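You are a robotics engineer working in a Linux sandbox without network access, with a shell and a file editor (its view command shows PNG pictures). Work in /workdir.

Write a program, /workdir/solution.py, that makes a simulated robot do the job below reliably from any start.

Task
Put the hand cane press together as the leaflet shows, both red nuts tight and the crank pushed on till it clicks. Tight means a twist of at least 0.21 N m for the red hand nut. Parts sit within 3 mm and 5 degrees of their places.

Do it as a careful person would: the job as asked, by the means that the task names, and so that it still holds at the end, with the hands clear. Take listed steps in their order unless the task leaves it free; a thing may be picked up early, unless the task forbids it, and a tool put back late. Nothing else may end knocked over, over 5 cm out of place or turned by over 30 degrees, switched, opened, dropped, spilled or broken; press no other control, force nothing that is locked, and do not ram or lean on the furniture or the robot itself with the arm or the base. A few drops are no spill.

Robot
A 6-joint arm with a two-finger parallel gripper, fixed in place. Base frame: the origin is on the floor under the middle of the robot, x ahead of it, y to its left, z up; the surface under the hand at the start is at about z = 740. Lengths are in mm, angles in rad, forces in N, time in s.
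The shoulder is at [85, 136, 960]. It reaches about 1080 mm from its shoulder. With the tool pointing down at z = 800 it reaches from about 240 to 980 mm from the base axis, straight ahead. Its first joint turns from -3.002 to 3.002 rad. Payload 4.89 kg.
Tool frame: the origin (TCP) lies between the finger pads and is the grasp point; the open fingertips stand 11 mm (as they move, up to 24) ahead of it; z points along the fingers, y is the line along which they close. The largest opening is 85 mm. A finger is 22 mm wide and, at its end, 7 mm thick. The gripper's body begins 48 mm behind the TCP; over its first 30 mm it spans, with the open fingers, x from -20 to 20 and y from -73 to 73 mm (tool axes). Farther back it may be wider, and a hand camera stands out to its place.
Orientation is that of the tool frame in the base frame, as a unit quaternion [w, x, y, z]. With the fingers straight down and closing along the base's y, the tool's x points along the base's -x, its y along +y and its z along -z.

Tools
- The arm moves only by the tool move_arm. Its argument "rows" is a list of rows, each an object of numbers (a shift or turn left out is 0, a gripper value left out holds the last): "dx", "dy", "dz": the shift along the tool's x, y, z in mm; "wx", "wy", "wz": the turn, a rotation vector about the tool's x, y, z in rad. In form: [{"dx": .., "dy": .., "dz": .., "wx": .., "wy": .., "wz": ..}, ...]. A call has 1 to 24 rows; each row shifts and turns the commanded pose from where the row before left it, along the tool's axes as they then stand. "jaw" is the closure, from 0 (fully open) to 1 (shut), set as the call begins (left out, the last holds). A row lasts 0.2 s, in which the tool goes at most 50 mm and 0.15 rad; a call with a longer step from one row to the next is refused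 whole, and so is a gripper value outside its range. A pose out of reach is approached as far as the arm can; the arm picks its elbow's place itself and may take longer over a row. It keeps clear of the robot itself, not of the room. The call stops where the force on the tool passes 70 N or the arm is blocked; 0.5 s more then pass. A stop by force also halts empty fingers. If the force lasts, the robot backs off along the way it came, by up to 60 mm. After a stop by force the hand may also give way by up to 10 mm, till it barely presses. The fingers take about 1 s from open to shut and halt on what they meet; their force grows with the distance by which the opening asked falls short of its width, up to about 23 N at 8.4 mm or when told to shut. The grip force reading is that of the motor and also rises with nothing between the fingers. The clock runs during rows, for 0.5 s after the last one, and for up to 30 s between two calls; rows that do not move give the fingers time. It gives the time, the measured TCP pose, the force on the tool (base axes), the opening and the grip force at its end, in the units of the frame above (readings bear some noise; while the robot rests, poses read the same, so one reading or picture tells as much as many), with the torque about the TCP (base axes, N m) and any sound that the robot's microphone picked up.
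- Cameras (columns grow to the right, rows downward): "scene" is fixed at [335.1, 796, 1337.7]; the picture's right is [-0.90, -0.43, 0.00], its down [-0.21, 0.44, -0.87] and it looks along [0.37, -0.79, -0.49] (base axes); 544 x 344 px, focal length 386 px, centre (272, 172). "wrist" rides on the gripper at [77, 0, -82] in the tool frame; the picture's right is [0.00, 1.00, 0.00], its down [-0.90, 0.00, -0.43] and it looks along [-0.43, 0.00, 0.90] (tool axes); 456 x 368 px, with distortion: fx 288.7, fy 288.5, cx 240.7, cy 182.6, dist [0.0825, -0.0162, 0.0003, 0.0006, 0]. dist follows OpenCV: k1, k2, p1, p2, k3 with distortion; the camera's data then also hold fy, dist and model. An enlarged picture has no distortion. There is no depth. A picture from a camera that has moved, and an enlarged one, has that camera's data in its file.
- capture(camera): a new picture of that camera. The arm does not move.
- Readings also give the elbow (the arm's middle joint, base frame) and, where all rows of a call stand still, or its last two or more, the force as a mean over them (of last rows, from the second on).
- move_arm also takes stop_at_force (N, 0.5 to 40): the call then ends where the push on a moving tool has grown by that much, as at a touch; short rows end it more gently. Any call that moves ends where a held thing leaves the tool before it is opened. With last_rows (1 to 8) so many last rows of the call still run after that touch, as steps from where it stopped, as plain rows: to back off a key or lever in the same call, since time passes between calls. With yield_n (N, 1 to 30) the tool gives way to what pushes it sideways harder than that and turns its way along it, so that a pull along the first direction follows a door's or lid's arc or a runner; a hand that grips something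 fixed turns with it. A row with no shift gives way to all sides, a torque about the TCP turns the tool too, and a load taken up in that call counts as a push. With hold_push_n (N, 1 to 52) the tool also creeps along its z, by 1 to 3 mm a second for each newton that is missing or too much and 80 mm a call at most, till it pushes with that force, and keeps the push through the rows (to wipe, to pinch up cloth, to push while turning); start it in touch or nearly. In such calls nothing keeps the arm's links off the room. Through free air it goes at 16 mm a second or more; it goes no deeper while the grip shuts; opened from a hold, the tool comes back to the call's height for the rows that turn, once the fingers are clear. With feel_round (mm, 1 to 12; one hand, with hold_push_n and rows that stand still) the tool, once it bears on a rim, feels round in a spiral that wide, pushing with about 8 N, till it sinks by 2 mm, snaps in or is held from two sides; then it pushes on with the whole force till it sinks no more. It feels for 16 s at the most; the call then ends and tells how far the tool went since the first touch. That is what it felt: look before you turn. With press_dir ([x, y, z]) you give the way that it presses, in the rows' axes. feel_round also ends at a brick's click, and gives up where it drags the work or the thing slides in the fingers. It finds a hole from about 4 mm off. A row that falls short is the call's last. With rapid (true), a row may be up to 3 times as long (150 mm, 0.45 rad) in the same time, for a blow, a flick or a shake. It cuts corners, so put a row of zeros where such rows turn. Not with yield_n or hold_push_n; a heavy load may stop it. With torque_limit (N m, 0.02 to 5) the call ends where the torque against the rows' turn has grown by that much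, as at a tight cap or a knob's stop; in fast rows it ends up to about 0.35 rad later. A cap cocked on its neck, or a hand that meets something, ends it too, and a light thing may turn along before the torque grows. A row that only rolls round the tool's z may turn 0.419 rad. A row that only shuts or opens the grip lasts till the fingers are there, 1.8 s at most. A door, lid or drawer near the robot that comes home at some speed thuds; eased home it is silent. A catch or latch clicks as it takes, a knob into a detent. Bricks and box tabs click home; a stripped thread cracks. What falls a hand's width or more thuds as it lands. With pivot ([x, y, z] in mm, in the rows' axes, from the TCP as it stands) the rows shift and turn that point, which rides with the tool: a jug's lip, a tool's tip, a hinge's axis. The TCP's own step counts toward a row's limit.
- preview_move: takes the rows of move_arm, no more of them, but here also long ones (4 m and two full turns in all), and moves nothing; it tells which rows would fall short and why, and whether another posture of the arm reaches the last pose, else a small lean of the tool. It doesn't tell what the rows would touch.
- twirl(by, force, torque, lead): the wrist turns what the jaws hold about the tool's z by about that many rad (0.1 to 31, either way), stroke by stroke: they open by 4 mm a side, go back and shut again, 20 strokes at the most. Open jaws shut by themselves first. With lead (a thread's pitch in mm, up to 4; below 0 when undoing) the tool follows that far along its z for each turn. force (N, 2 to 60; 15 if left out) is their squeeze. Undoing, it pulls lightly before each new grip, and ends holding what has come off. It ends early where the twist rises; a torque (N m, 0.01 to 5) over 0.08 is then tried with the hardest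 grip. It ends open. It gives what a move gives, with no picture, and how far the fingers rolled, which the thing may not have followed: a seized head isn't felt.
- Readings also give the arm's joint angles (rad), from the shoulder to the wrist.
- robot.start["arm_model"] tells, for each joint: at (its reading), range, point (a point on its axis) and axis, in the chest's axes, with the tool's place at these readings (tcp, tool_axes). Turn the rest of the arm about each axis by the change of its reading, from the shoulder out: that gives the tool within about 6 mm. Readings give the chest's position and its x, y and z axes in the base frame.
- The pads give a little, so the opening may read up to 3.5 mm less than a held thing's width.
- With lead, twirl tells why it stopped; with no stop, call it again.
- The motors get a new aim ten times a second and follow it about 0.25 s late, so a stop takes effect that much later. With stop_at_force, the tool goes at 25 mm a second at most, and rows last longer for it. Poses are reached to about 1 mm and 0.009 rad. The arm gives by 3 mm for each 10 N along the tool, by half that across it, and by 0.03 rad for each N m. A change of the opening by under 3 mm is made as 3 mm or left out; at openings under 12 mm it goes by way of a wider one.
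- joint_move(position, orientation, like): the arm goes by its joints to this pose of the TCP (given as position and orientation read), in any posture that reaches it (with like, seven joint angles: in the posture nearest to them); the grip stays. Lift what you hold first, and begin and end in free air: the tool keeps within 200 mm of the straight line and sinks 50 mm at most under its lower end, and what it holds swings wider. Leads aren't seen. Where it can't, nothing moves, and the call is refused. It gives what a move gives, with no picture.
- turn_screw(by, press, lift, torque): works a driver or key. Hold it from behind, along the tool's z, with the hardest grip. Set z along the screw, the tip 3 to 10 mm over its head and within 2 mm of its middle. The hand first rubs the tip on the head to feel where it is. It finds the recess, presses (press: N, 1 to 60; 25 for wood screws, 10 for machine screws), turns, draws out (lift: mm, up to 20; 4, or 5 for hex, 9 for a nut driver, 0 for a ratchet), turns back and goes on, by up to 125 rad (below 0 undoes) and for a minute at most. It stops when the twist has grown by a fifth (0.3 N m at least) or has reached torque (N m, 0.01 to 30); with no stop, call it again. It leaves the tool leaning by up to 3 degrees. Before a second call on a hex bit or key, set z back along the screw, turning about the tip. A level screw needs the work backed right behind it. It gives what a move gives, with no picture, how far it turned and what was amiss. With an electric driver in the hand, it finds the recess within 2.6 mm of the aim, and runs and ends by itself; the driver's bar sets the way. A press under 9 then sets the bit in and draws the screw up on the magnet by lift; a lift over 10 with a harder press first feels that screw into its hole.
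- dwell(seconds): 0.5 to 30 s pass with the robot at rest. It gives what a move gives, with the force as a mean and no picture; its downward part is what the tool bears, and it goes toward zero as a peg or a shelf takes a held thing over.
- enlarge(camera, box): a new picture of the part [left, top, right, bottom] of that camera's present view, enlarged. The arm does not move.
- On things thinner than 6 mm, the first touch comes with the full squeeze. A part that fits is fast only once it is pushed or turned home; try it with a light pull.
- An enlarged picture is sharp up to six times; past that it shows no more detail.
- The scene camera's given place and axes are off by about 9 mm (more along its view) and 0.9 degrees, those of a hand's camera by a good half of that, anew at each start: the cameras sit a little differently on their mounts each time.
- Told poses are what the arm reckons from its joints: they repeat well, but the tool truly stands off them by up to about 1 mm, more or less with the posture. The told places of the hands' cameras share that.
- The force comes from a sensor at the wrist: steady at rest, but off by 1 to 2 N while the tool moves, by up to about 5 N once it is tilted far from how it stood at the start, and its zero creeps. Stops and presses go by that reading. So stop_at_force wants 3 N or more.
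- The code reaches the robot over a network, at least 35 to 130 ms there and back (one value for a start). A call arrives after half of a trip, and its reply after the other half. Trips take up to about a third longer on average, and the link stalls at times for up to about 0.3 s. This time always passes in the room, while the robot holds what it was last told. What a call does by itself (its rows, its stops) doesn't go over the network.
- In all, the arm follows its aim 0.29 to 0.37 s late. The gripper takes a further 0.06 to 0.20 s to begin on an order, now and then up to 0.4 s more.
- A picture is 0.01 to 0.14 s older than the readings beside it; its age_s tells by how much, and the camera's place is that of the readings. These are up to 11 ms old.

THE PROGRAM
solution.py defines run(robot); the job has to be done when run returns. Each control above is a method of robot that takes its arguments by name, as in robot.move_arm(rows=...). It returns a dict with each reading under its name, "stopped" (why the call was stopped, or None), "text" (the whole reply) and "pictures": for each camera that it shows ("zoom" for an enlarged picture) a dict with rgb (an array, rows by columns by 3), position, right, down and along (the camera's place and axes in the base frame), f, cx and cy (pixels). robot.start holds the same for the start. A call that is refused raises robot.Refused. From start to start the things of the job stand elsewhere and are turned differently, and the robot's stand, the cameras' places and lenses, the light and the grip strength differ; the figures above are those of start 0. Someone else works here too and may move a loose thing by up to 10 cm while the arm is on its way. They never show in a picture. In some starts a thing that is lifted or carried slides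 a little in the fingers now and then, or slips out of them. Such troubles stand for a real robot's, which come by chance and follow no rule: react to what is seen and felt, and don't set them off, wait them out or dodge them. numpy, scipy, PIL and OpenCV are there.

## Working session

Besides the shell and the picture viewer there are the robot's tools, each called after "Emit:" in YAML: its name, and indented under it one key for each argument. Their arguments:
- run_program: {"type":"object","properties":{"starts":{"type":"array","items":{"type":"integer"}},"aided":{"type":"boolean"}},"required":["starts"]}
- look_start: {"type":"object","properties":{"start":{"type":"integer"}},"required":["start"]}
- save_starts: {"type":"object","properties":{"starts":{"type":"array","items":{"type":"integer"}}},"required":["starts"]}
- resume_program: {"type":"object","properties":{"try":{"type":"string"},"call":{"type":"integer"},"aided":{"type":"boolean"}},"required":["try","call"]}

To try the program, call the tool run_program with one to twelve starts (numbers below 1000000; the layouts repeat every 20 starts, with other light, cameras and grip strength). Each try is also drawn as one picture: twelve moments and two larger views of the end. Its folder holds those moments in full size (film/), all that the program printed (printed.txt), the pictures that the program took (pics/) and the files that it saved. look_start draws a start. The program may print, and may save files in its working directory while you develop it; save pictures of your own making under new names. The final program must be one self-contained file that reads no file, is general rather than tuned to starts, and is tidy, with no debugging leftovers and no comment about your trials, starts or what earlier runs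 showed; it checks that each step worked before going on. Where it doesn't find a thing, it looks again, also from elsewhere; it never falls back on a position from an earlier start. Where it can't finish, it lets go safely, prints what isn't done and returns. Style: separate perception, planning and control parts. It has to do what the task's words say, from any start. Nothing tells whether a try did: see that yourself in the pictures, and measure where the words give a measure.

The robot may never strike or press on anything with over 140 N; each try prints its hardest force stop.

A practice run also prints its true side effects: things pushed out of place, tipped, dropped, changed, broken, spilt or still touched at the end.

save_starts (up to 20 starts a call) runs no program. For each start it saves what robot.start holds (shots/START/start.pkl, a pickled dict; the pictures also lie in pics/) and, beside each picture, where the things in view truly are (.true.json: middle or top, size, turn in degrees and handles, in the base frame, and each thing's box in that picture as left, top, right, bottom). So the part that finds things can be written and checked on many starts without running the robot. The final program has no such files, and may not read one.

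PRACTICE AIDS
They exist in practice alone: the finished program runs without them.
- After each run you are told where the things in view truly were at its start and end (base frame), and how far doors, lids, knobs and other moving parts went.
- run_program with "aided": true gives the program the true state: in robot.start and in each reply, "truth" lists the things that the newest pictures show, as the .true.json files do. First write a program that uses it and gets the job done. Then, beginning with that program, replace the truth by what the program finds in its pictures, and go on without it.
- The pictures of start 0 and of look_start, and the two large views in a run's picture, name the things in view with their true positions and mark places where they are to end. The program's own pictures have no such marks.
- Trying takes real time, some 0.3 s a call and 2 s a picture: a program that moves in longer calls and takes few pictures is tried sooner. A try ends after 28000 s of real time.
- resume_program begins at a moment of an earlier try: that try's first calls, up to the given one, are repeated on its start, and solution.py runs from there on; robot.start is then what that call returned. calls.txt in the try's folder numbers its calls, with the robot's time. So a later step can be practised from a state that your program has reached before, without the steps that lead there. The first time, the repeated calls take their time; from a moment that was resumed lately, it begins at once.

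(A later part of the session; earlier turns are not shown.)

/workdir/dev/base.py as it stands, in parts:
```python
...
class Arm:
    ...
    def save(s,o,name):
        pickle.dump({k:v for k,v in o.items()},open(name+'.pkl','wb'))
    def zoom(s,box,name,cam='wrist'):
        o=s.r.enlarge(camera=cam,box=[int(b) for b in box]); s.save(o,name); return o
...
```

View /workdir/v/a.png

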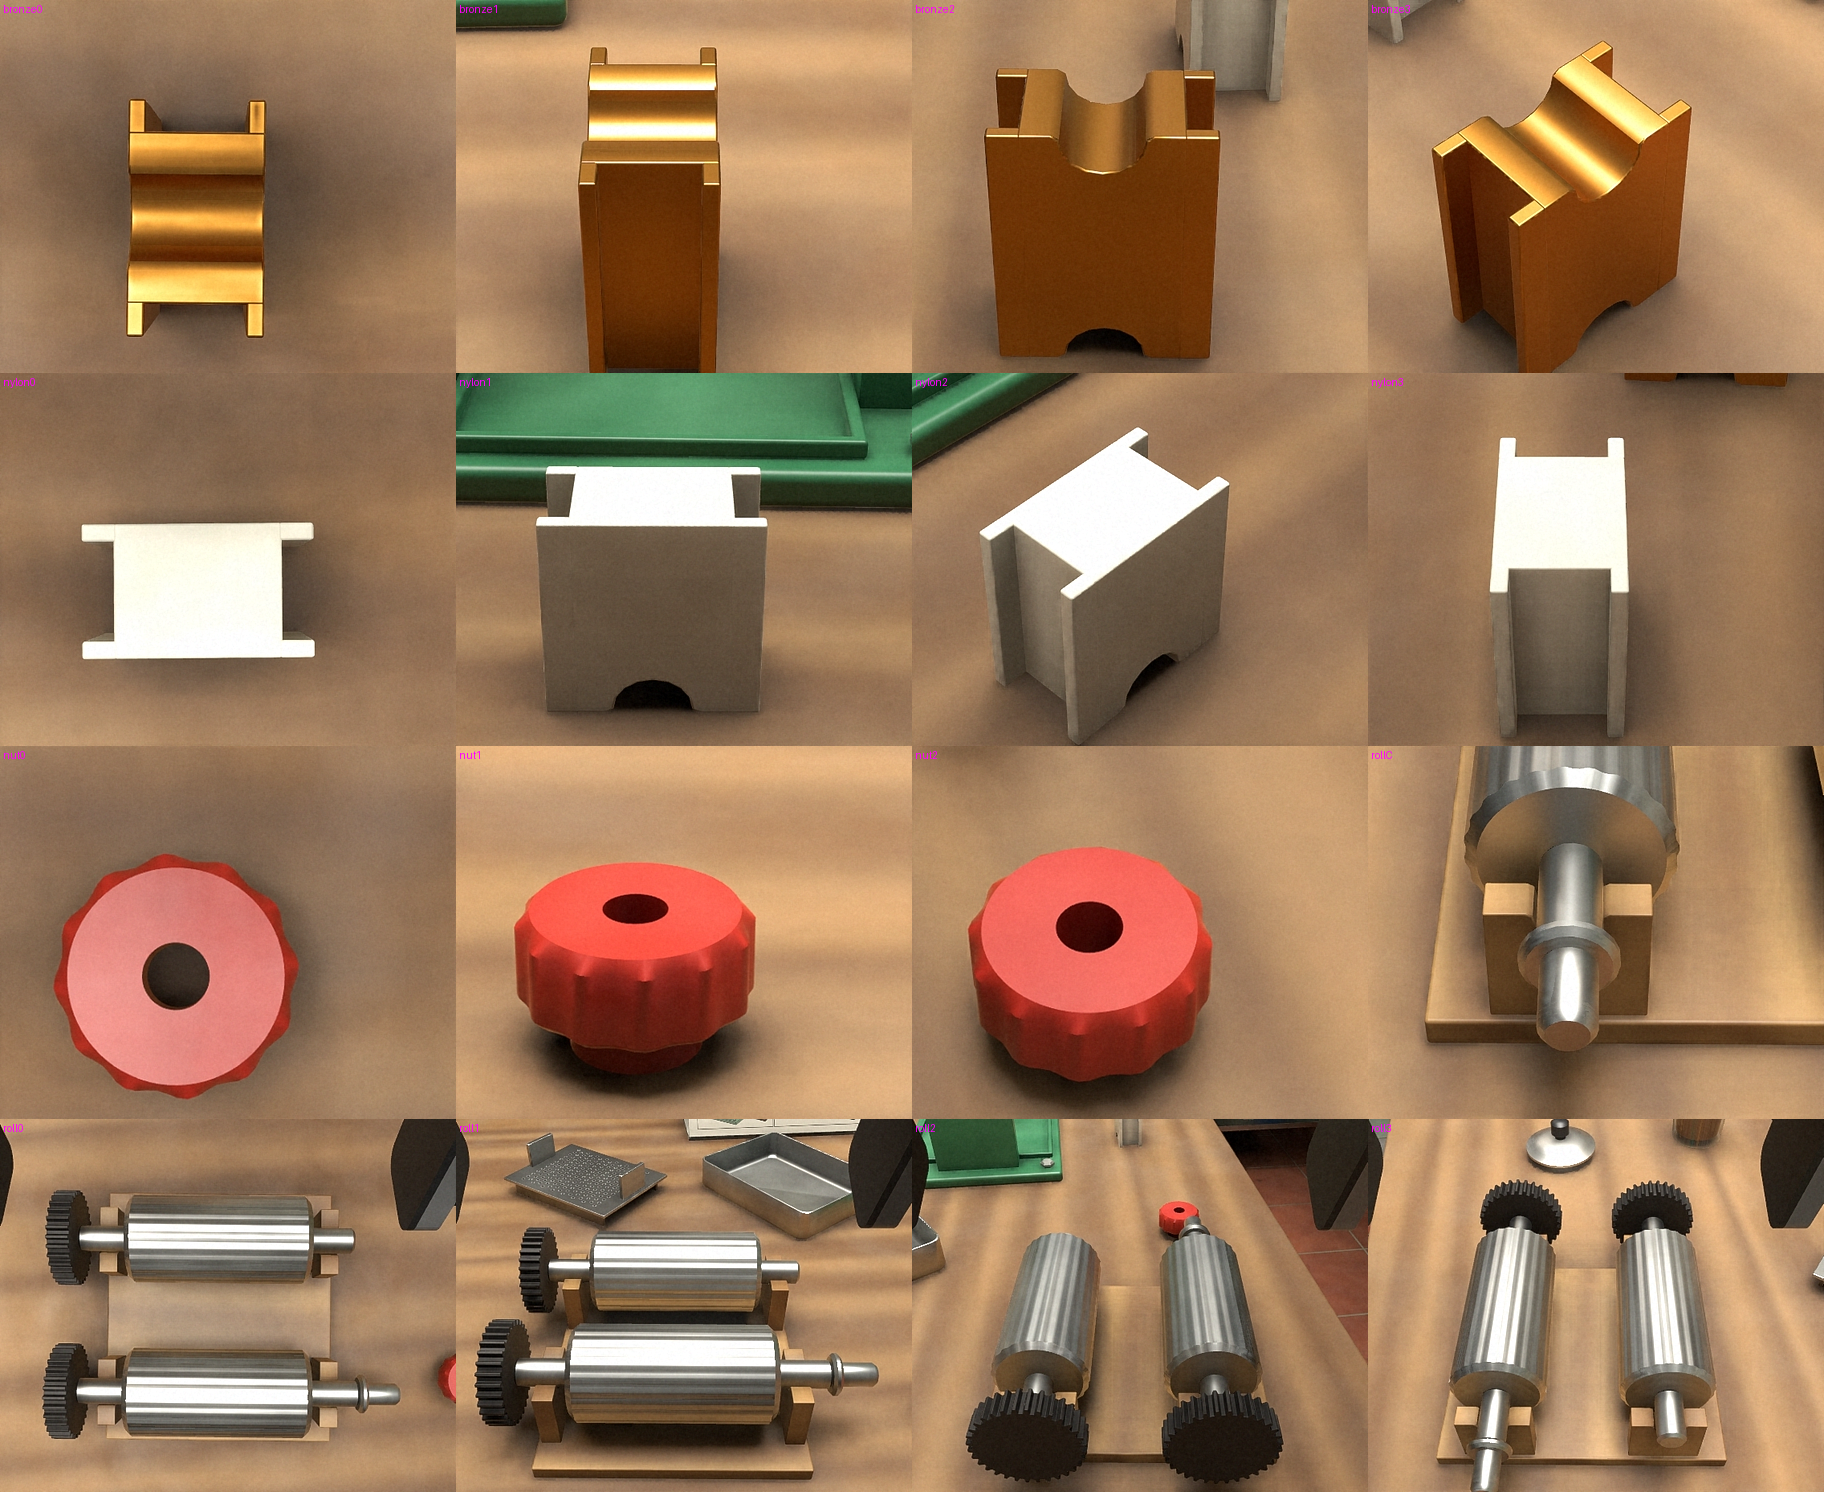

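View /workdir/v/b.png

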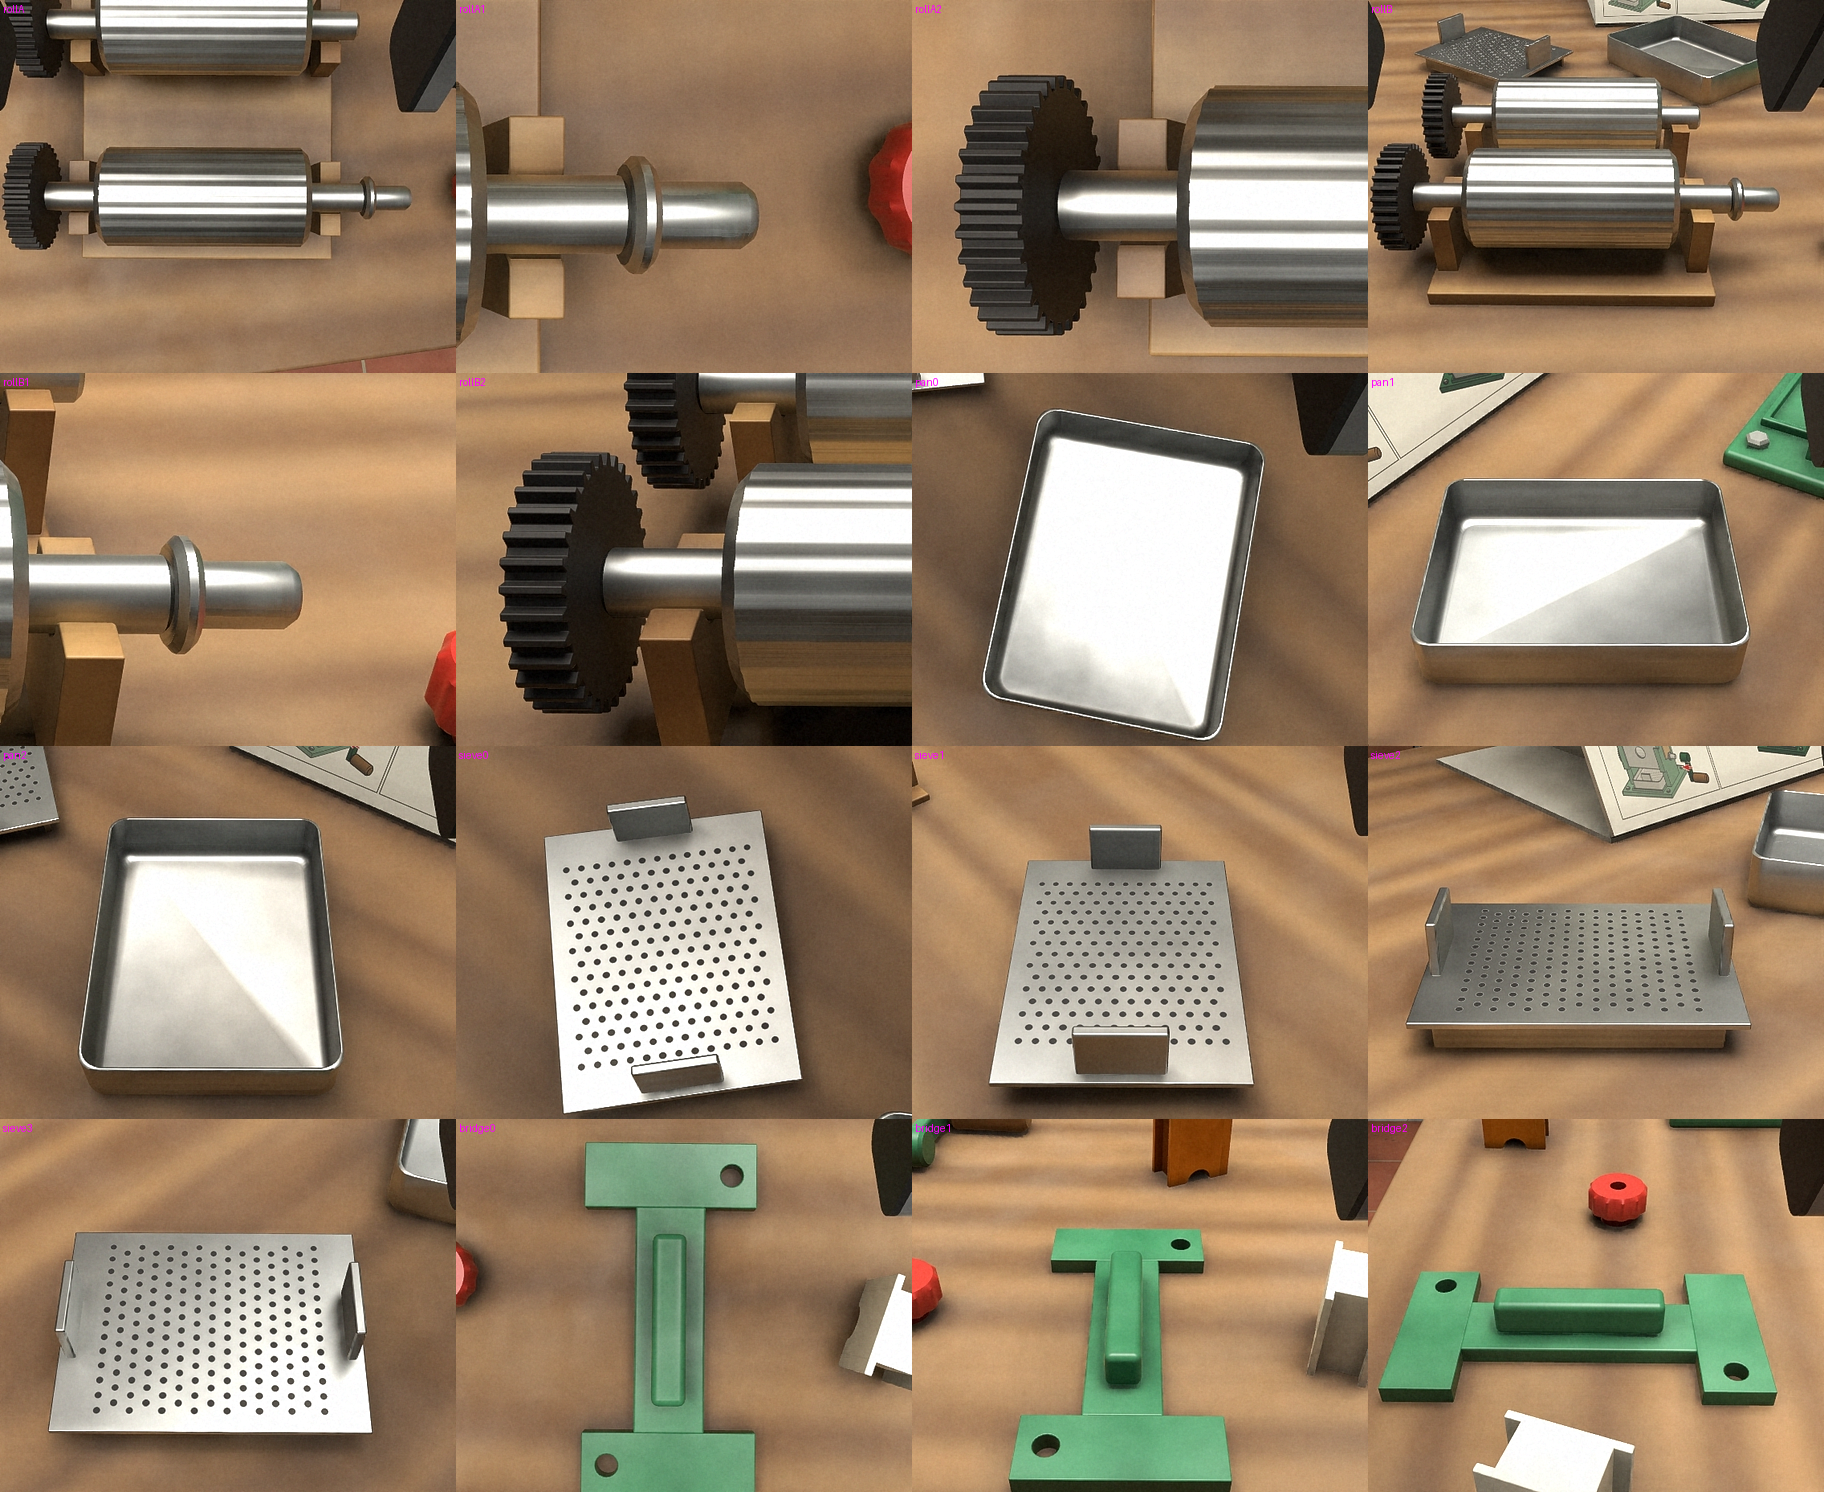

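View /workdir/v/c.png

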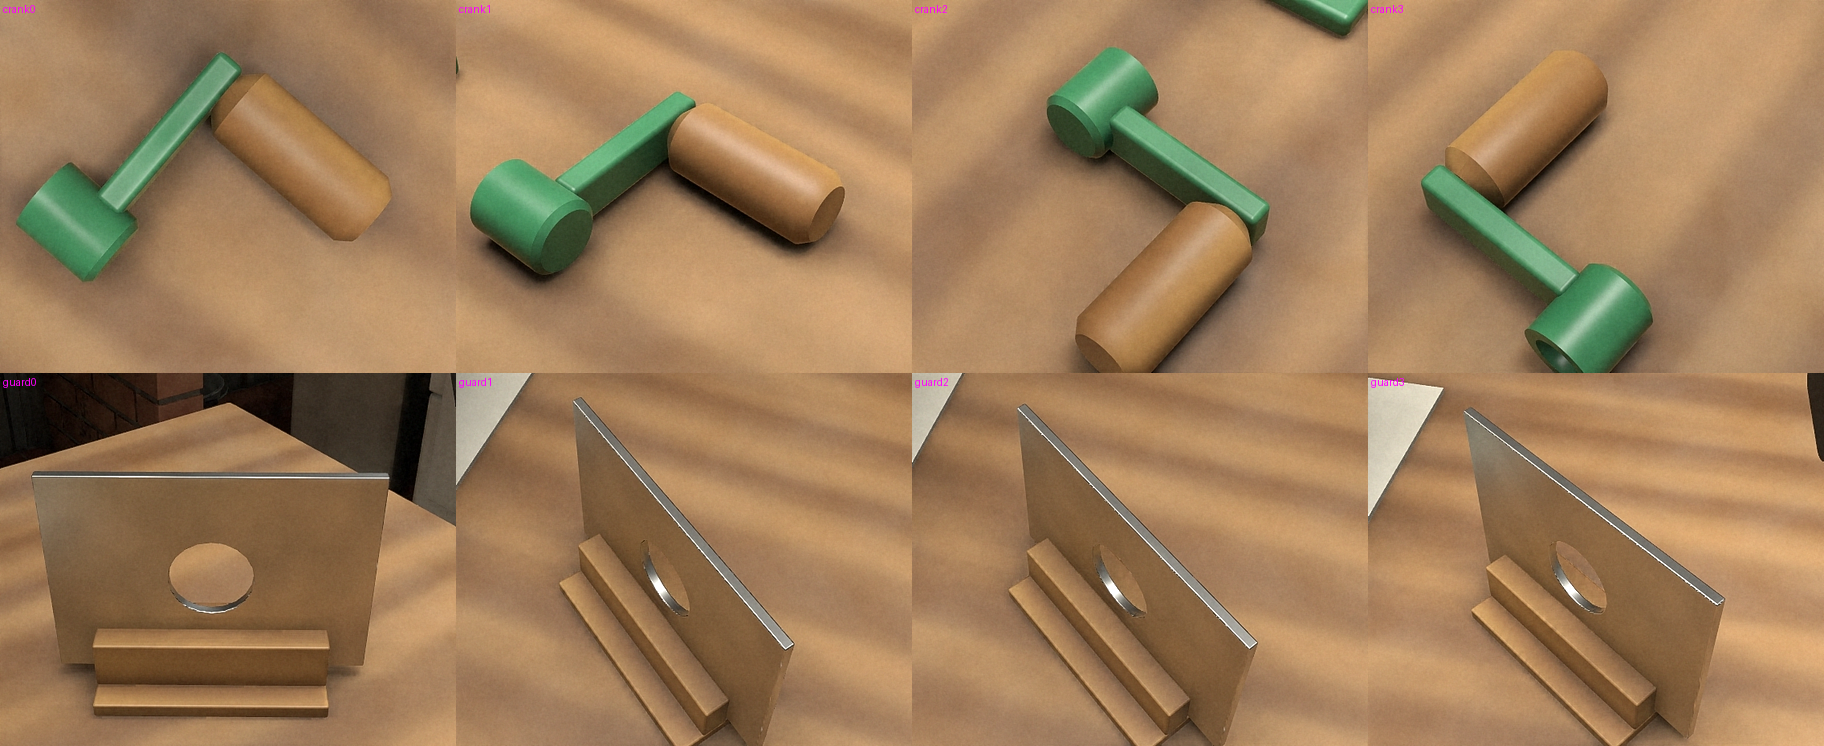

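View /workdir/v/d.png

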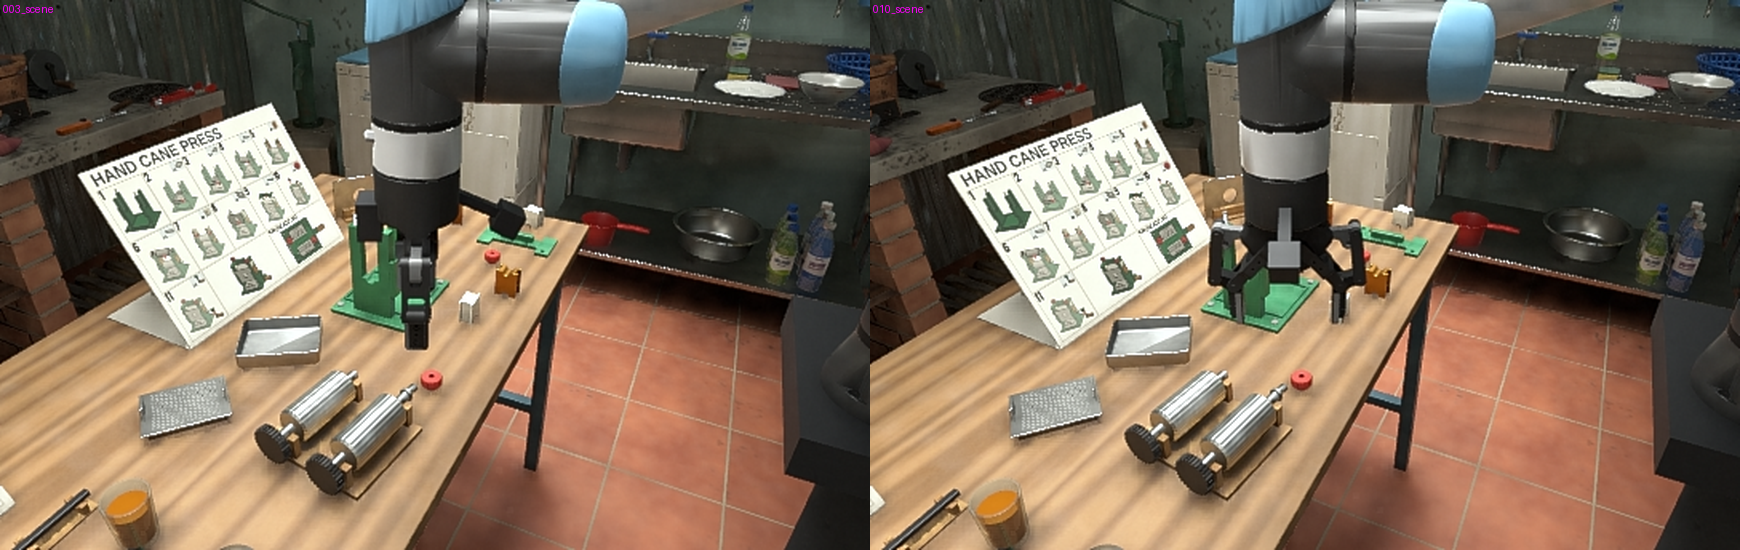

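```bash
mkdir -p /workdir/src && cd /workdir && cat > src/10_geometry.py <<'EOF'
import itertools

import cv2
import numpy as np
from scipy.spatial.transform import Rotation

# ======================================================================================
# Geometry: poses are 4 x 4 matrices, lengths mm, angles rad
# ======================================================================================

X, Y, Z = np.eye(3)


def turn(rotvec):
    return cv2.Rodrigues(np.asarray(rotvec, float))[0]


def rotvec_of(rotation):
    return Rotation.from_matrix(rotation).as_rotvec()


def pose(position=(0, 0, 0), rotation=np.eye(3)):
    result = np.eye(4)
    result[:3, :3], result[:3, 3] = rotation, position
    return result


def shift(x=0.0, y=0.0, z=0.0):
    return pose((x, y, z))


def spin(axis, angle):
    return pose(rotation=turn(np.asarray(axis, float) * angle))


def nudge(six):
    """A small motion given as three shifts and a rotation vector."""
    return pose(six[:3], turn(six[3:6]))


def inverse(motion):
    return pose(-motion[:3, :3].T @ motion[:3, 3], motion[:3, :3].T)


def carry(motion, points):
    return np.asarray(points, float) @ motion[:3, :3].T + motion[:3, 3]


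def gap(first, second):
    """Distance and angle between two poses."""
    return (float(np.linalg.norm(first[:3, 3] - second[:3, 3])),
            float(np.linalg.norm(rotvec_of(first[:3, :3].T @ second[:3, :3]))))


def heading(motion, axis=0):
    return float(np.arctan2(motion[1, axis], motion[0, axis]))


def wrap(angle):
    return (angle + np.pi) % (2 * np.pi) - np.pi


def unit(vectors):
    vectors = np.asarray(vectors, float)
    return vectors / np.maximum(np.linalg.norm(vectors, axis=-1, keepdims=True), 1e-12)


def across(axis):
    """Two unit vectors that make a right-handed triple with the axis."""
    first = unit(np.cross(axis, Z if abs(axis[2]) < 0.9 else Y))
    return first, np.cross(axis, first)


class Shape:
    """A rigid body made of convex solids, with the edges by which a camera sees it."""

    def __init__(self):
        self.solids = []      # (normals, offsets) of each convex solid
        self.lines = []       # (start, end, one face's normal, the other face's normal)
        self.barrels = []     # (start, end, radius): round walls, seen by their outline
        self.corners = []
        self._creases = {}

    def prism(self, outline, axis, low, high, edges=True):
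        """A convex outline, in the two axes that follow `axis`, drawn out along it."""
        flat = np.asarray(outline, float)
        rings = [np.roll(np.c_[np.full(len(flat), end), flat], axis, 1) for end in (low, high)]
        along = np.eye(3)[axis]
        walls = unit(np.cross(np.roll(rings[0], -1, 0) - rings[0], along))
        walls *= np.sign(np.sum(walls * (rings[0] - rings[0].mean(0)), 1))[:, None]
        self.solids.append((np.vstack([walls, -along, along]),
                            np.r_[np.sum(walls * rings[0], 1), -low, high]))
        self.corners += [*rings[0], *rings[1]]
        for i in range(len(flat) if edges else 0):
            self.lines += [(ring[i - 1], ring[i], walls[i - 1], cap)
                           for ring, cap in zip(rings, (-along, along))]
            if walls[i - 1] @ walls[i] < 0.85:
                self.lines.append((rings[0][i], rings[1][i], walls[i - 1], walls[i]))
        return self

    def box(self, xs, ys, zs, edges=True):
        outline = [(xs[0], ys[0]), (xs[1], ys[0]), (xs[1], ys[1]), (xs[0], ys[1])]
        return self.prism(outline, 2, min(zs), max(zs), edges)

    def trace(self, points, closed=True):
        """A visible line that is no edge of a solid, such as the rim of a hole."""
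        points = np.asarray(points, float)
        self.lines += [(points[i - 1], points[i], np.zeros(3), np.zeros(3))
                       for i in range(0 if closed else 1, len(points))]
        return self

    def ring(self, centre, axis, radius, arc=(0.0, 2 * np.pi)):
        angles = np.linspace(*arc, int(12 + 1.5 * radius))
        flat = radius * np.c_[np.zeros(len(angles)), np.cos(angles), np.sin(angles)]
        return self.trace(np.roll(flat, axis, 1) + centre, closed=False)

    def rod(self, centre, axis, low, high, radius, bevels=(0.0, 0.0), rims=True):
        """A cylinder through `centre` (in the two axes that follow `axis`)."""
        def on_axis(place):
            return np.roll([place, *centre], axis).astype(float)

        angles = np.arange(16) * np.pi / 8
        circle = np.c_[np.cos(angles), np.sin(angles)]
        ends = low + bevels[0], high - bevels[1]
        self.prism(centre + radius * circle, axis, *ends, edges=False)
        self.barrels.append((on_axis(ends[0]), on_axis(ends[1]), radius))
        for face, end, bevel in zip((low, high), ends, bevels):
            if rims:
                self.ring(on_axis(end), axis, radius)
            if bevel:
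                self.prism(centre + (radius - bevel) * circle, axis, *sorted((face, end)), edges=False)
                self.ring(on_axis(face), axis, radius - bevel)
        return self

    def depth(self, points):
        """How far points lie inside the body; negative outside."""
        return np.max([np.min(offsets - points @ normals.T, 1) for normals, offsets in self.solids], 0)

    def hides(self, points, eye, slack=0.3):
        """Whether the body stands between each point and the eye."""
        hidden = np.zeros(len(points), bool)
        for normals, offsets in self.solids:
            room = offsets - slack - points @ normals.T
            rate = (eye - points) @ normals.T
            reach = room / np.where(np.abs(rate) < 1e-9, 1e-9, rate)
            enter = np.max(np.where(rate <= -1e-9, reach, 0.0), 1)
            leave = np.min(np.where(rate > -1e-9, reach, 1.0), 1)
            hidden |= enter < leave
        return hidden

    def creases(self, spacing):
        """Points and directions along the edges that are left where the solids join."""
        if spacing not in self._creases:
            table = np.array(self.lines)
            lengths = np.linalg.norm(table[:, 1] - table[:, 0], axis=1)
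            ends = np.cumsum(lengths)
            places = np.arange(spacing / 2, ends[-1], spacing)
            index = np.searchsorted(ends, places)
            share = 1 - (ends[index] - places) / lengths[index]
            start, end, one, other = table[index].transpose(1, 0, 2)
            points = start + share[:, None] * (end - start)
            outward, sideways = unit(one + other), unit(one - other)
            filled = sum(self.depth(points + 0.4 * probe) > 0
                         for probe in (outward, -outward, sideways, -sideways))
            keep = ~one.any(1) | (filled % 2 == 1)
            self._creases[spacing] = points[keep], unit(end - start)[keep], index[keep], share[keep]
        return self._creases[spacing]

    def outlines(self, eye, spacing):
        """Points and directions along the outlines that round walls show to the eye."""
        points, directions = [np.zeros((0, 3))], [np.zeros((0, 3))]
        for start, end, radius in self.barrels:
            along = unit(end - start)
            toward = eye - start - along * ((eye - start) @ along)
            lean = radius / max(np.linalg.norm(toward), radius + 1e-6)
            count = max(1, round(np.linalg.norm(end - start) / spacing))
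            spine = start + np.outer((np.arange(count) + 0.5) / count, end - start)
            for side in (-1, 1):
                out = lean * unit(toward) + side * np.sqrt(1 - lean ** 2) * np.cross(along, unit(toward))
                points.append(spine + radius * out)
                directions.append(np.tile(along, (count, 1)))
        return np.vstack(points), np.vstack(directions)

    def seen_from(self, eye, spacing):
        points, directions = (np.vstack(pair) for pair in
                              zip(self.creases(spacing), self.outlines(eye, spacing)))
        shown = ~self.hides(points, eye)
        return points[shown], directions[shown]
EOF
cat > dev/measure.py <<'EOF'
"""dev tool: joint fit of dims, poses and camera mount on saved pictures"""
import sys,json,glob,pickle
exec(open('/workdir/src/10_geometry.py').read())
from PIL import Image
from scipy.optimize import least_squares
class V:
    def __init__(s,rgb,d,name=''):
        s.rgb=rgb; s.name=name
        R=np.stack([d['right'],d['down'],d['along']],1); R=Rotation.from_matrix(R).as_matrix()
        s.T=pose(d['position'],R); s.f=d['f']; s.c=np.array([d['cx'],d['cy']])
        s.img=cv2.GaussianBlur(np.sqrt(rgb.astype(np.float32)*255),(0,0),0.8)
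    def proj(s,q,off=-0.5): return q[:,:2]/q[:,2:]*s.f+s.c+off
def load_png(f): return V(np.array(Image.open(f).convert('RGB')),json.load(open(f[:-4]+'.json')),f.split('/')[-1][:-4])
def load_pkl(f):
    p=list(pickle.load(open(f,'rb'))['pictures'].values())[0]; return V(p['rgb'],p,f.split('/')[-1][:-4])
def profiles(v,uv,n,L):
    t=np.c_[-n[:,1],n[:,0]]; o=np.arange(-L-2,L+2.01,1.)
    acc=0
    for k in (-2,-1,0,1,2):
        m=(uv[:,None]+o[None,:,None]*n[:,None]+k*t[:,None]).astype(np.float32)
        acc=acc+cv2.remap(v.img,m[...,0],m[...,1],cv2.INTER_LINEAR,borderMode=cv2.BORDER_REPLICATE)
    g=np.linalg.norm(acc[:,2:]-acc[:,:-2],axis=2)/10
    return o[1:-1],g
def match(v,uv,n,sig):
    o,g=profiles(v,uv,n,int(3*sig)+1)
    a,b,c=g[:,:-2],g[:,1:-1],g[:,2:]
    pk=(b>=a)&(b>c); off=o[1:-1]+0.5*(a-c)/np.minimum(a-2*b+c,-1e-6)
    sc=np.where(pk,b/(b+8)*np.exp(-0.5*(np.clip(off,-99,99)/(1.5*sig))**2),0)
    i=sc.argmax(1); r=np.arange(len(uv))
    return np.clip(off[r,i],-99,99),np.where((b[r,i]>2.0)&pk[r,i],b[r,i]/(b[r,i]+6),0)
def solve(views,build,dims,free,T0,dof,mount,free_mount=False,sigs=(8,5,3,2,1.5,1.2,1.2),sp=1.5,per_view=0.3,off=-0.5,verbose=True):
    dims=dict(dims); nv=len(views)
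    x=np.r_[np.zeros(len(dof)),mount,[dims[k] for k in free],np.zeros(3*nv)]; nd=len(dof)
    def unpack(x):
        six=np.zeros(6); six[list(dof)]=x[:nd]; d=dict(dims); d.update(zip(free,x[nd+6:nd+6+len(free)]))
        return T0@nudge(six),x[nd:nd+6],d,x[nd+6+len(free):].reshape(-1,3)
    def toCam(x,i):
        T,m,d,pv=unpack(x); return inverse(pose(pv[i])@views[i].T@nudge(m))@T
    for sig in sigs:
        T,m,d,pv=unpack(x); S=build(d); P,D,idx,sh=S.creases(sp); obs=[]
        nb=[max(1,round(np.linalg.norm(e-s_)/sp)) for s_,e,r in S.barrels]
        def pts(S2,eye):
            tb=np.array(S2.lines); A=tb[idx,0]+sh[:,None]*(tb[idx,1]-tb[idx,0]); out=[A]
            for (s_,e,r),k in zip(S2.barrels,nb):
                q=Shape(); q.barrels=[(s_,e,r)]; out.append(q.outlines(eye,np.linalg.norm(e-s_)/k)[0])
            return np.vstack(out)
        Sd=[]
        for k in free:
            d2=dict(d); d2[k]+=0.01; Sd.append(build(d2))
        J=[];r=[];W=[]
        for i,v in enumerate(views):
            M=toCam(x,i); eye=inverse(M)[:3,3]
            Pa=pts(S,eye); Da=np.vstack([D,S.outlines(eye,sp)[1]])
            uv=v.proj(carry(M,Pa),off); t=v.proj(carry(M,Pa+0.1*Da),off)-uv; ok=np.linalg.norm(t,axis=1)>0.03*v.f/carry(M,Pa)[:,2]; t=unit(t); n=np.c_[-t[:,1],t[:,0]]
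            ok&=~S.hides(Pa,eye)&(uv>4).all(1)&(uv<np.array(v.rgb.shape[1::-1])-5).all(1)
            if ok.sum()<3: continue
            uv,n=uv[ok],n[ok]; o,w=match(v,uv,n,sig)
            Ji=np.zeros((len(uv),len(x)))
            for j in list(range(nd+6))+list(range(nd+6+len(free)+3*i,nd+6+len(free)+3*i+3)):
                x2=x.copy(); x2[j]+=1e-5; Ji[:,j]=np.sum((v.proj(carry(toCam(x2,i),Pa[ok]),off)-uv)*n,1)/1e-5
            for j,S2 in enumerate(Sd): Ji[:,nd+6+j]=np.sum((v.proj(carry(M,pts(S2,eye)[ok]),off)-uv)*n,1)/0.01
            J.append(Ji); r.append(o); W.append(w)
        J=np.vstack(J); r=np.concatenate(r); W=np.concatenate(W)
        pr=np.r_[np.full(nd,1e-4),np.full(6,1e-4 if free_mount else 1e12),np.full(len(free),0.05),np.full(3*nv,10/per_view**2)]
        dx=np.zeros(len(x)); x0=x.copy(); x0[-3*nv:]=0
        for it in range(8):
            e=r-J@dx; w=W/(1+(e/(0.6*sig))**2)**2
            dx=np.linalg.solve(J.T@(J*w[:,None])+np.diag(pr),J.T@(w*r)-pr*(x-x0))
        x=x+dx
    T,m,d,pv=unpack(x)
    if verbose:
        print('n',len(r),'inl',np.mean((np.abs(e)<1)&(W>0)).round(2),'med',np.median(np.abs(e[W>0])).round(3))
        print('pose',T[:3,3].round(2),np.degrees(rotvec_of(T[:3,:3])).round(2),'mount',m[:3].round(2),m[3:].round(5))
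        print({k:round(float(d[k]),2) for k in free}); print('per view rms',pv.std(0).round(2), np.abs(pv).max(0).round(2))
    return T,m,d,pv
def overlay(views,S,T,m,out,pv=None,n=4,scale=1.,off=-0.5,sp=1.5):
    ims=[]
    for i,v in enumerate(views):
        M=inverse(pose(pv[i] if pv is not None else (0,0,0))@v.T@nudge(m))@T
        P,D=S.seen_from(inverse(M)[:3,3],sp); uv=(v.proj(carry(M,P),off)+0.5)*scale-0.5
        im=cv2.resize(v.rgb,None,fx=scale,fy=scale,interpolation=cv2.INTER_CUBIC)
        for u in uv:
            a,b=int(round(u[0])),int(round(u[1]))
            if 0<=a<im.shape[1] and 0<=b<im.shape[0]: im[b:b+1+(scale>1.4),a:a+1+(scale>1.4)]=(255,0,255)
        ims.append(im[::-1,::-1])
    while len(ims)%n: ims.append(ims[0]*0)
    Image.fromarray(np.vstack([np.hstack(ims[i:i+n]) for i in range(0,len(ims),n)])).save(out)
EOF
cat > dev/m_frame.py <<'EOF'
exec(open('/workdir/dev/measure.py').read())
def frame(d):
    S=Shape(); g=type('o',(),d)
    S.box((-g.bx,g.bx),(-g.by,g.by),(g.b0,g.bz))
    for s in (-1,1):
        ys=sorted((s*g.yi,s*g.yo))
        S.box((-g.xo,g.xo),ys,(g.bz,g.seat))
        for t in (-1,1):
            S.prism([(g.seat,t*g.xi),(g.top-g.chz,t*g.xi),(g.top,t*(g.xi+g.chx)),(g.top,t*g.xo),(g.seat,t*g.xo)],1,*ys)
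            a=np.arange(6)*np.pi/3
            S.prism(np.c_[t*g.hx+g.hr*np.cos(a),s*g.hy+g.hr*np.sin(a)],2,g.bz,g.hz)
        S.rod((s*g.sx,s*g.sy),2,g.top,g.sz,g.sr,(0,g.sb))
        S.box((-g.rx-g.rw,g.rx+g.rw),sorted((s*g.ry,s*(g.ry+g.rw))),(g.bz,g.rz))
        S.box(sorted((s*g.rx,s*(g.rx+g.rw))),(-g.ry,g.ry),(g.bz,g.rz))
        if g.rails:
            S.box((-g.gx1,-g.gx0),sorted((s*g.gy0,s*g.gy1)),(g.gz0,g.gz1))
            S.box((-g.gx0,-g.xo),sorted((s*g.gy2,s*g.gy1)),(g.gz0,g.gz2))
    return S
dims=dict(bx=74,by=85,b0=0,bz=10,yi=53,yo=69,xo=35,xi=15,seat=70,top=168,chz=3,chx=3,hx=62,hy=72,hr=6.5,hz=14,sx=26,sy=61,sz=194,sr=4,sb=1,rx=63,ry=49,rw=3,rz=13,rails=0,gx1=44,gx0=41,gy0=52,gy1=69,gy2=62,gz0=50,gz1=115,gz2=112)
views=[load_png(f) for f in sorted(glob.glob('/workdir/runs/004_start0/pics/*zoom.png'))]
if __name__=='__main__':
    overlay([views[i] for i in (0,3,6,9,10,13,16,21)],frame(dims),shift(790,-1,740),np.zeros(6),'v/a.png')
EOF
python3 dev/m_frame.py
```

```text
(no output)
```

View /workdir/v/a.png

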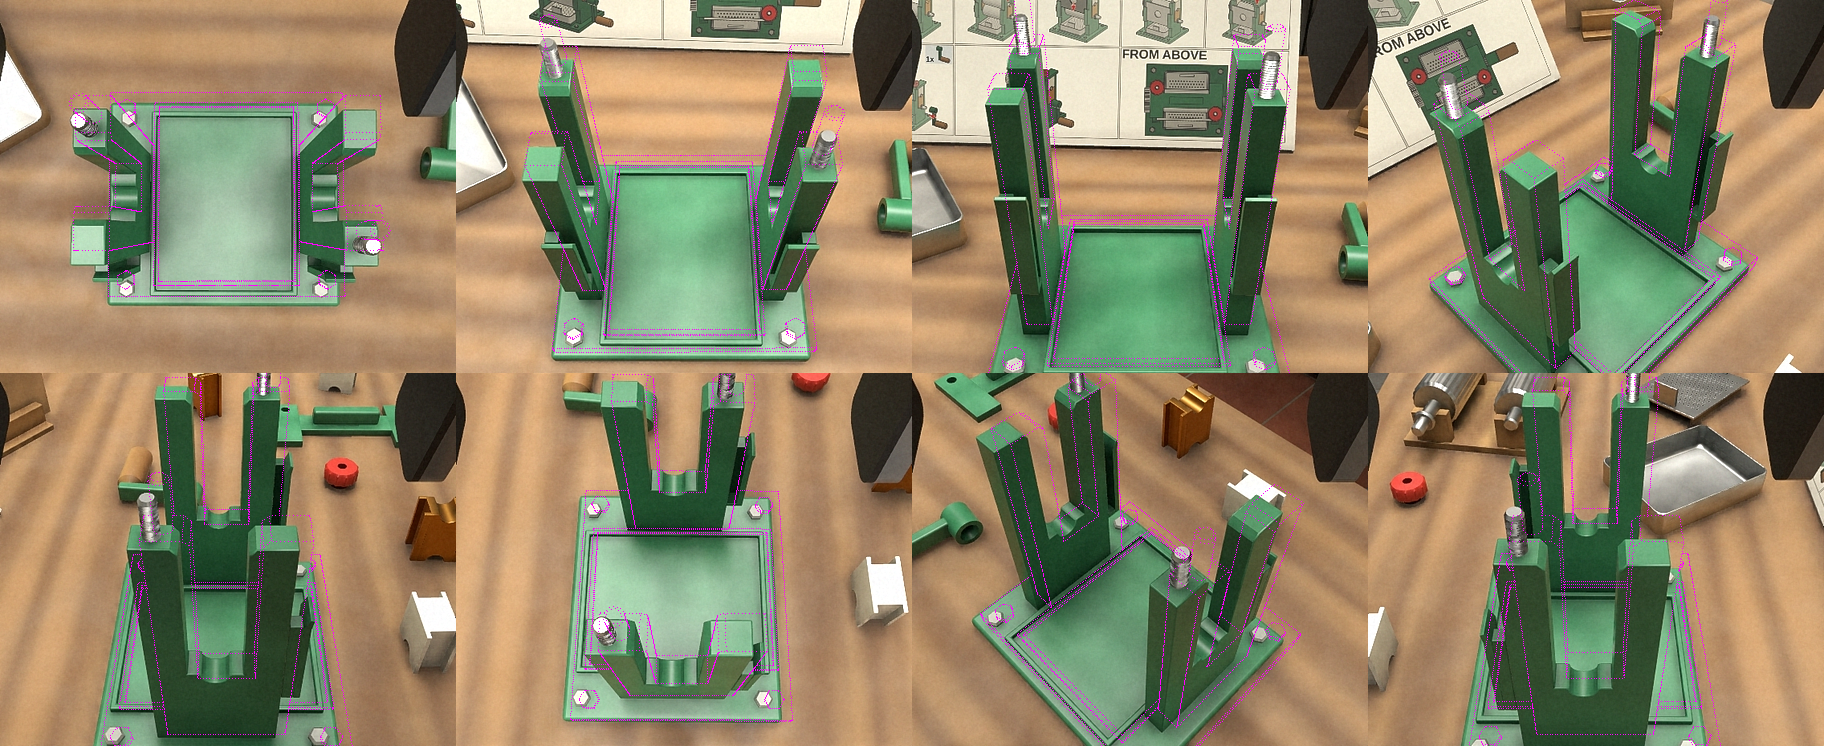

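```bash
cd /workdir && cat > dev/t1.py <<'EOF'
exec(open('/workdir/dev/m_frame.py').read().split("if __name__")[0])
vs=views+[load_pkl(f'/workdir/runs/005_start0/f{i}.pkl') for i in range(3)]
wide=[v for v in vs if v.f<700]
T,m,d,pv=solve(wide,frame,dims,[],shift(790,-1,740),(0,1,2,5),np.zeros(6),True,sigs=(15,12,10,8,6,4,3),sp=3,per_view=0.01)
free=[k for k in dims if k[0]!='g' and k not in('rails',)]
T,m,d,pv=solve(wide,frame,d,free,T@shift(0,0,740-T[2,3]),(0,1,5),m,True,sigs=(4,3,3,2,2,1.5),sp=2,per_view=0.01)
d['rails']=1; free=[k for k in dims if k not in('rails',)]
T,m,d,pv=solve(vs,frame,d,free,T,(0,1,5),m,True,sigs=(3,3,2,2,1.5,1.2),sp=2,per_view=0.3)
pickle.dump((T,m,d,pv),open('dev/frame.pkl','wb'))
ii=(0,3,6,9,11,12,14,17)
overlay([vs[i] for i in ii],frame(d),T,m,'v/a.png',pv[list(ii)])
EOF
time python3 dev/t1.py
```

```text
n 18741 inl 0.6 med 0.806
pose [789.79  -5.24 739.17] [0.   0.   0.06] mount [-5.58  7.59  0.09] [ 0.00457 -0.00068 -0.00518]
{}
per view rms [0. 0. 0.] [0. 0. 0.]
n 30131 inl 0.76 med 0.457
pose [789.8   -5.24 740.  ] [ 0.    0.   -0.01] mount [-5.49  5.96 -6.09] [-0.00059 -0.00128 -0.00424]
{'bx': 73.98, 'by': 84.36, 'b0': -6.46, 'bz': 8.52, 'yi': 54.52, 'yo': 70.26, 'xo': 35.96, 'xi': 15.27, 'seat': 70.21, 'top': 168.19, 'chz': 3.96, 'chx': 2.83, 'hx': 62.62, 'hy': 70.63, 'hr': 4.96, 'hz': 12.64, 'sx': 26.33, 'sy': 62.33, 'sz': 189.48, 'sr': 4.01, 'sb': 1.06, 'rx': 65.58, 'ry': 51.15, 'rw': -0.08, 'rz': 9.59}
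per view rms [0. 0. 0.] [0. 0. 0.]
n 44079 inl 0.8 med 0.313
pose [789.79  -5.22 740.  ] [ 0.    0.   -0.07] mount [-5.17  5.19 -3.24] [-0.00436 -0.00212 -0.00347]
{'bx': 74.6, 'by': 82.65, 'b0': 3.63, 'bz': 8.47, 'yi': 54.0, 'yo': 69.46, 'xo': 35.67, 'xi': 15.02, 'seat': 71.26, 'top': 168.02, 'chz': 3.92, 'chx': 2.92, 'hx': 61.78, 'hy': 69.73, 'hr': 4.97, 'hz': 15.3, 'sx': 26.08, 'sy': 61.76, 'sz': 189.02, 'sr': 3.99, 'sb': 1.05, 'rx': 64.73, 'ry': 50.58, 'rw': -0.02, 'rz': 12.53, 'gx1': 46.15, 'gx0': 42.32, 'gy0': 53.93, 'gy1': 69.62, 'gy2': 62.41, 'gz0': 56.31, 'gz1': 117.81, 'gz2': 117.76}
per view rms [0.09 0.11 0.06] [0.25 0.32 0.21]
real	0m18.838s
user	0m22.389s
sys	0m0.513s
```

View /workdir/v/a.png

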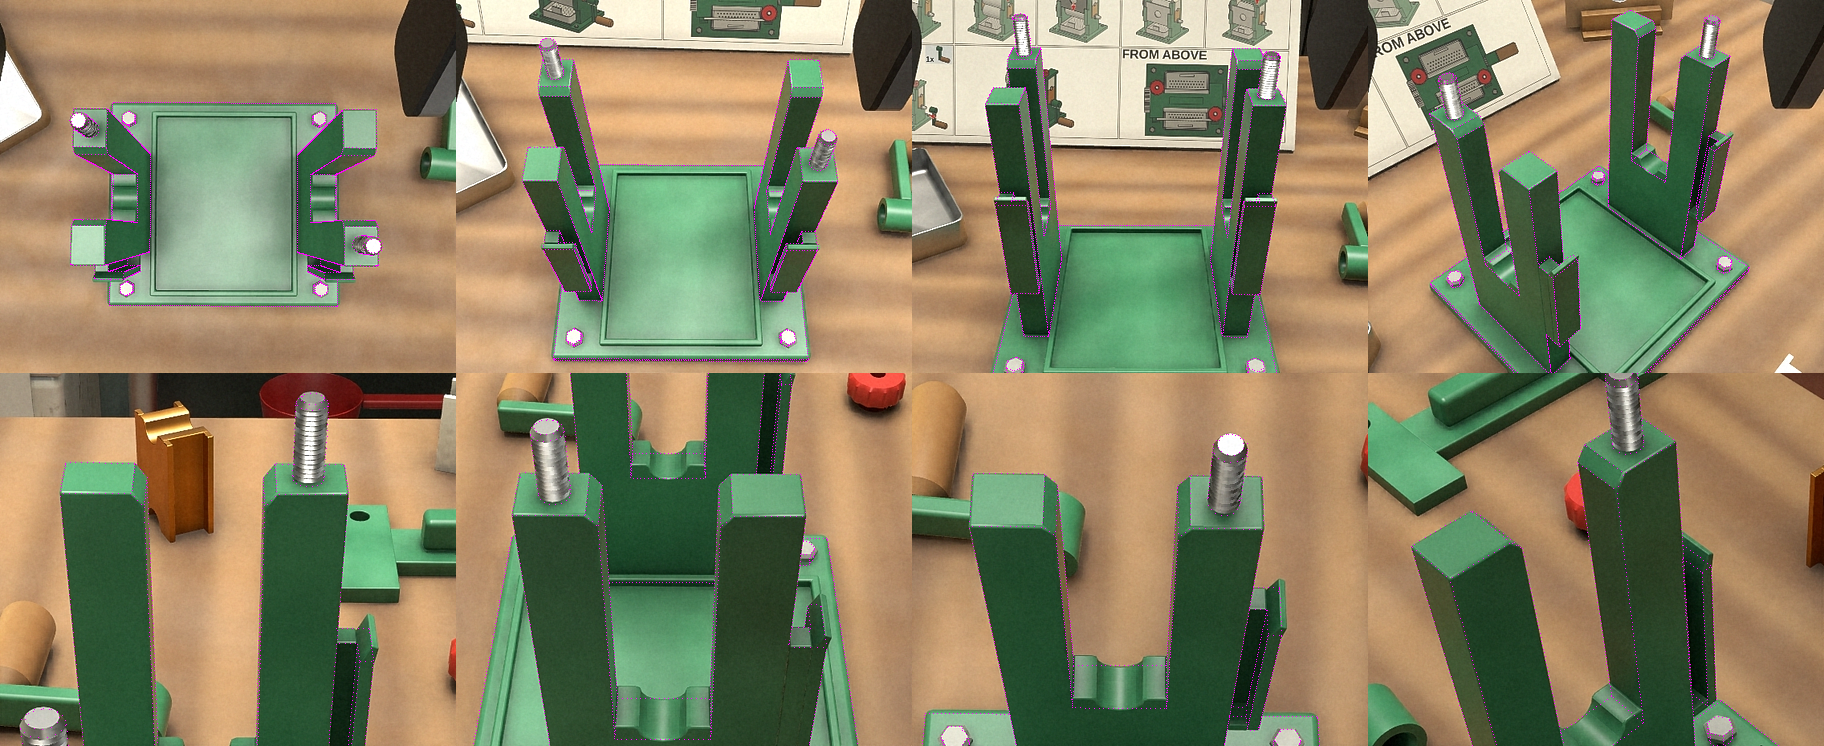

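```bash
cd /workdir && cat > dev/t1.py <<'EOF'
exec(open('/workdir/dev/m_frame.py').read().split("if __name__")[0])
vs=views+[load_pkl(f'/workdir/runs/005_start0/f{i}.pkl') for i in range(3)]
T,m,d,pv=pickle.load(open('dev/frame.pkl','rb'))
d.update(rw=2.5,rx=63.5,ry=49.5,rz=13,b0=1,bz=10,gz2=115,gz1=117,gx0=42,gx1=45,gz0=56)
free=[k for k in dims if k not in('rails',)]
for off in (-0.5,0):
  T,m,d2,pv=solve(vs,frame,d,free,T,(0,1,5),m,True,sigs=(2,2,1.5,1.5,1.2,1.2,1,1,1,1,1,1,1,1),sp=2,per_view=0.1,off=off)
  if off: pickle.dump((T,m,d2,pv),open('dev/frame2.pkl','wb'))
T,m,d,pv=pickle.load(open('dev/frame2.pkl','rb'))
ii=(1,11,14,15)
overlay([vs[i] for i in ii],frame(d),T,m,'v/a.png',pv[list(ii)],n=2,scale=2)
EOF
time python3 dev/t1.py
```

```text
n 40593 inl 0.8 med 0.279
pose [789.78  -5.22 740.  ] [ 0.    0.   -0.07] mount [-5.21  5.11 -3.84] [-0.00453 -0.00201 -0.00343]
{'bx': 74.58, 'by': 82.76, 'b0': 2.15, 'bz': 8.82, 'yi': 54.07, 'yo': 69.62, 'xo': 35.73, 'xi': 15.05, 'seat': 71.12, 'top': 168.12, 'chz': 3.91, 'chx': 2.93, 'hx': 61.9, 'hy': 69.83, 'hr': 4.99, 'hz': 15.11, 'sx': 26.13, 'sy': 61.89, 'sz': 189.13, 'sr': 3.99, 'sb': 1.04, 'rx': 63.96, 'ry': 50.1, 'rw': 2.19, 'rz': 13.9, 'gx1': 46.23, 'gx0': 42.38, 'gy0': 53.99, 'gy1': 69.75, 'gy2': 62.55, 'gz0': 56.25, 'gz1': 118.03, 'gz2': 117.78}
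per view rms [0.04 0.04 0.01] [0.1  0.12 0.03]
n 40409 inl 0.8 med 0.292
pose [789.78  -5.21 740.  ] [ 0.   0.  -0.1] mount [-5.1   5.19 -3.05] [-0.00488 -0.00163 -0.00285]
{'bx': 74.49, 'by': 82.57, 'b0': 2.55, 'bz': 8.63, 'yi': 53.94, 'yo': 69.46, 'xo': 35.65, 'xi': 15.01, 'seat': 71.13, 'top': 167.95, 'chz': 3.92, 'chx': 2.92, 'hx': 61.78, 'hy': 69.68, 'hr': 4.99, 'hz': 15.09, 'sx': 26.07, 'sy': 61.74, 'sz': 188.87, 'sr': 3.99, 'sb': 1.06, 'rx': 63.83, 'ry': 50.01, 'rw': 2.2, 'rz': 13.94, 'gx1': 46.11, 'gx0': 42.27, 'gy0': 53.88, 'gy1': 69.58, 'gy2': 62.39, 'gz0': 56.25, 'gz1': 117.81, 'gz2': 117.74}
per view rms [0.04 0.04 0.01] [0.11 0.11 0.03]
real	0m54.154s
user	1m1.763s
sys	0m1.536s
```

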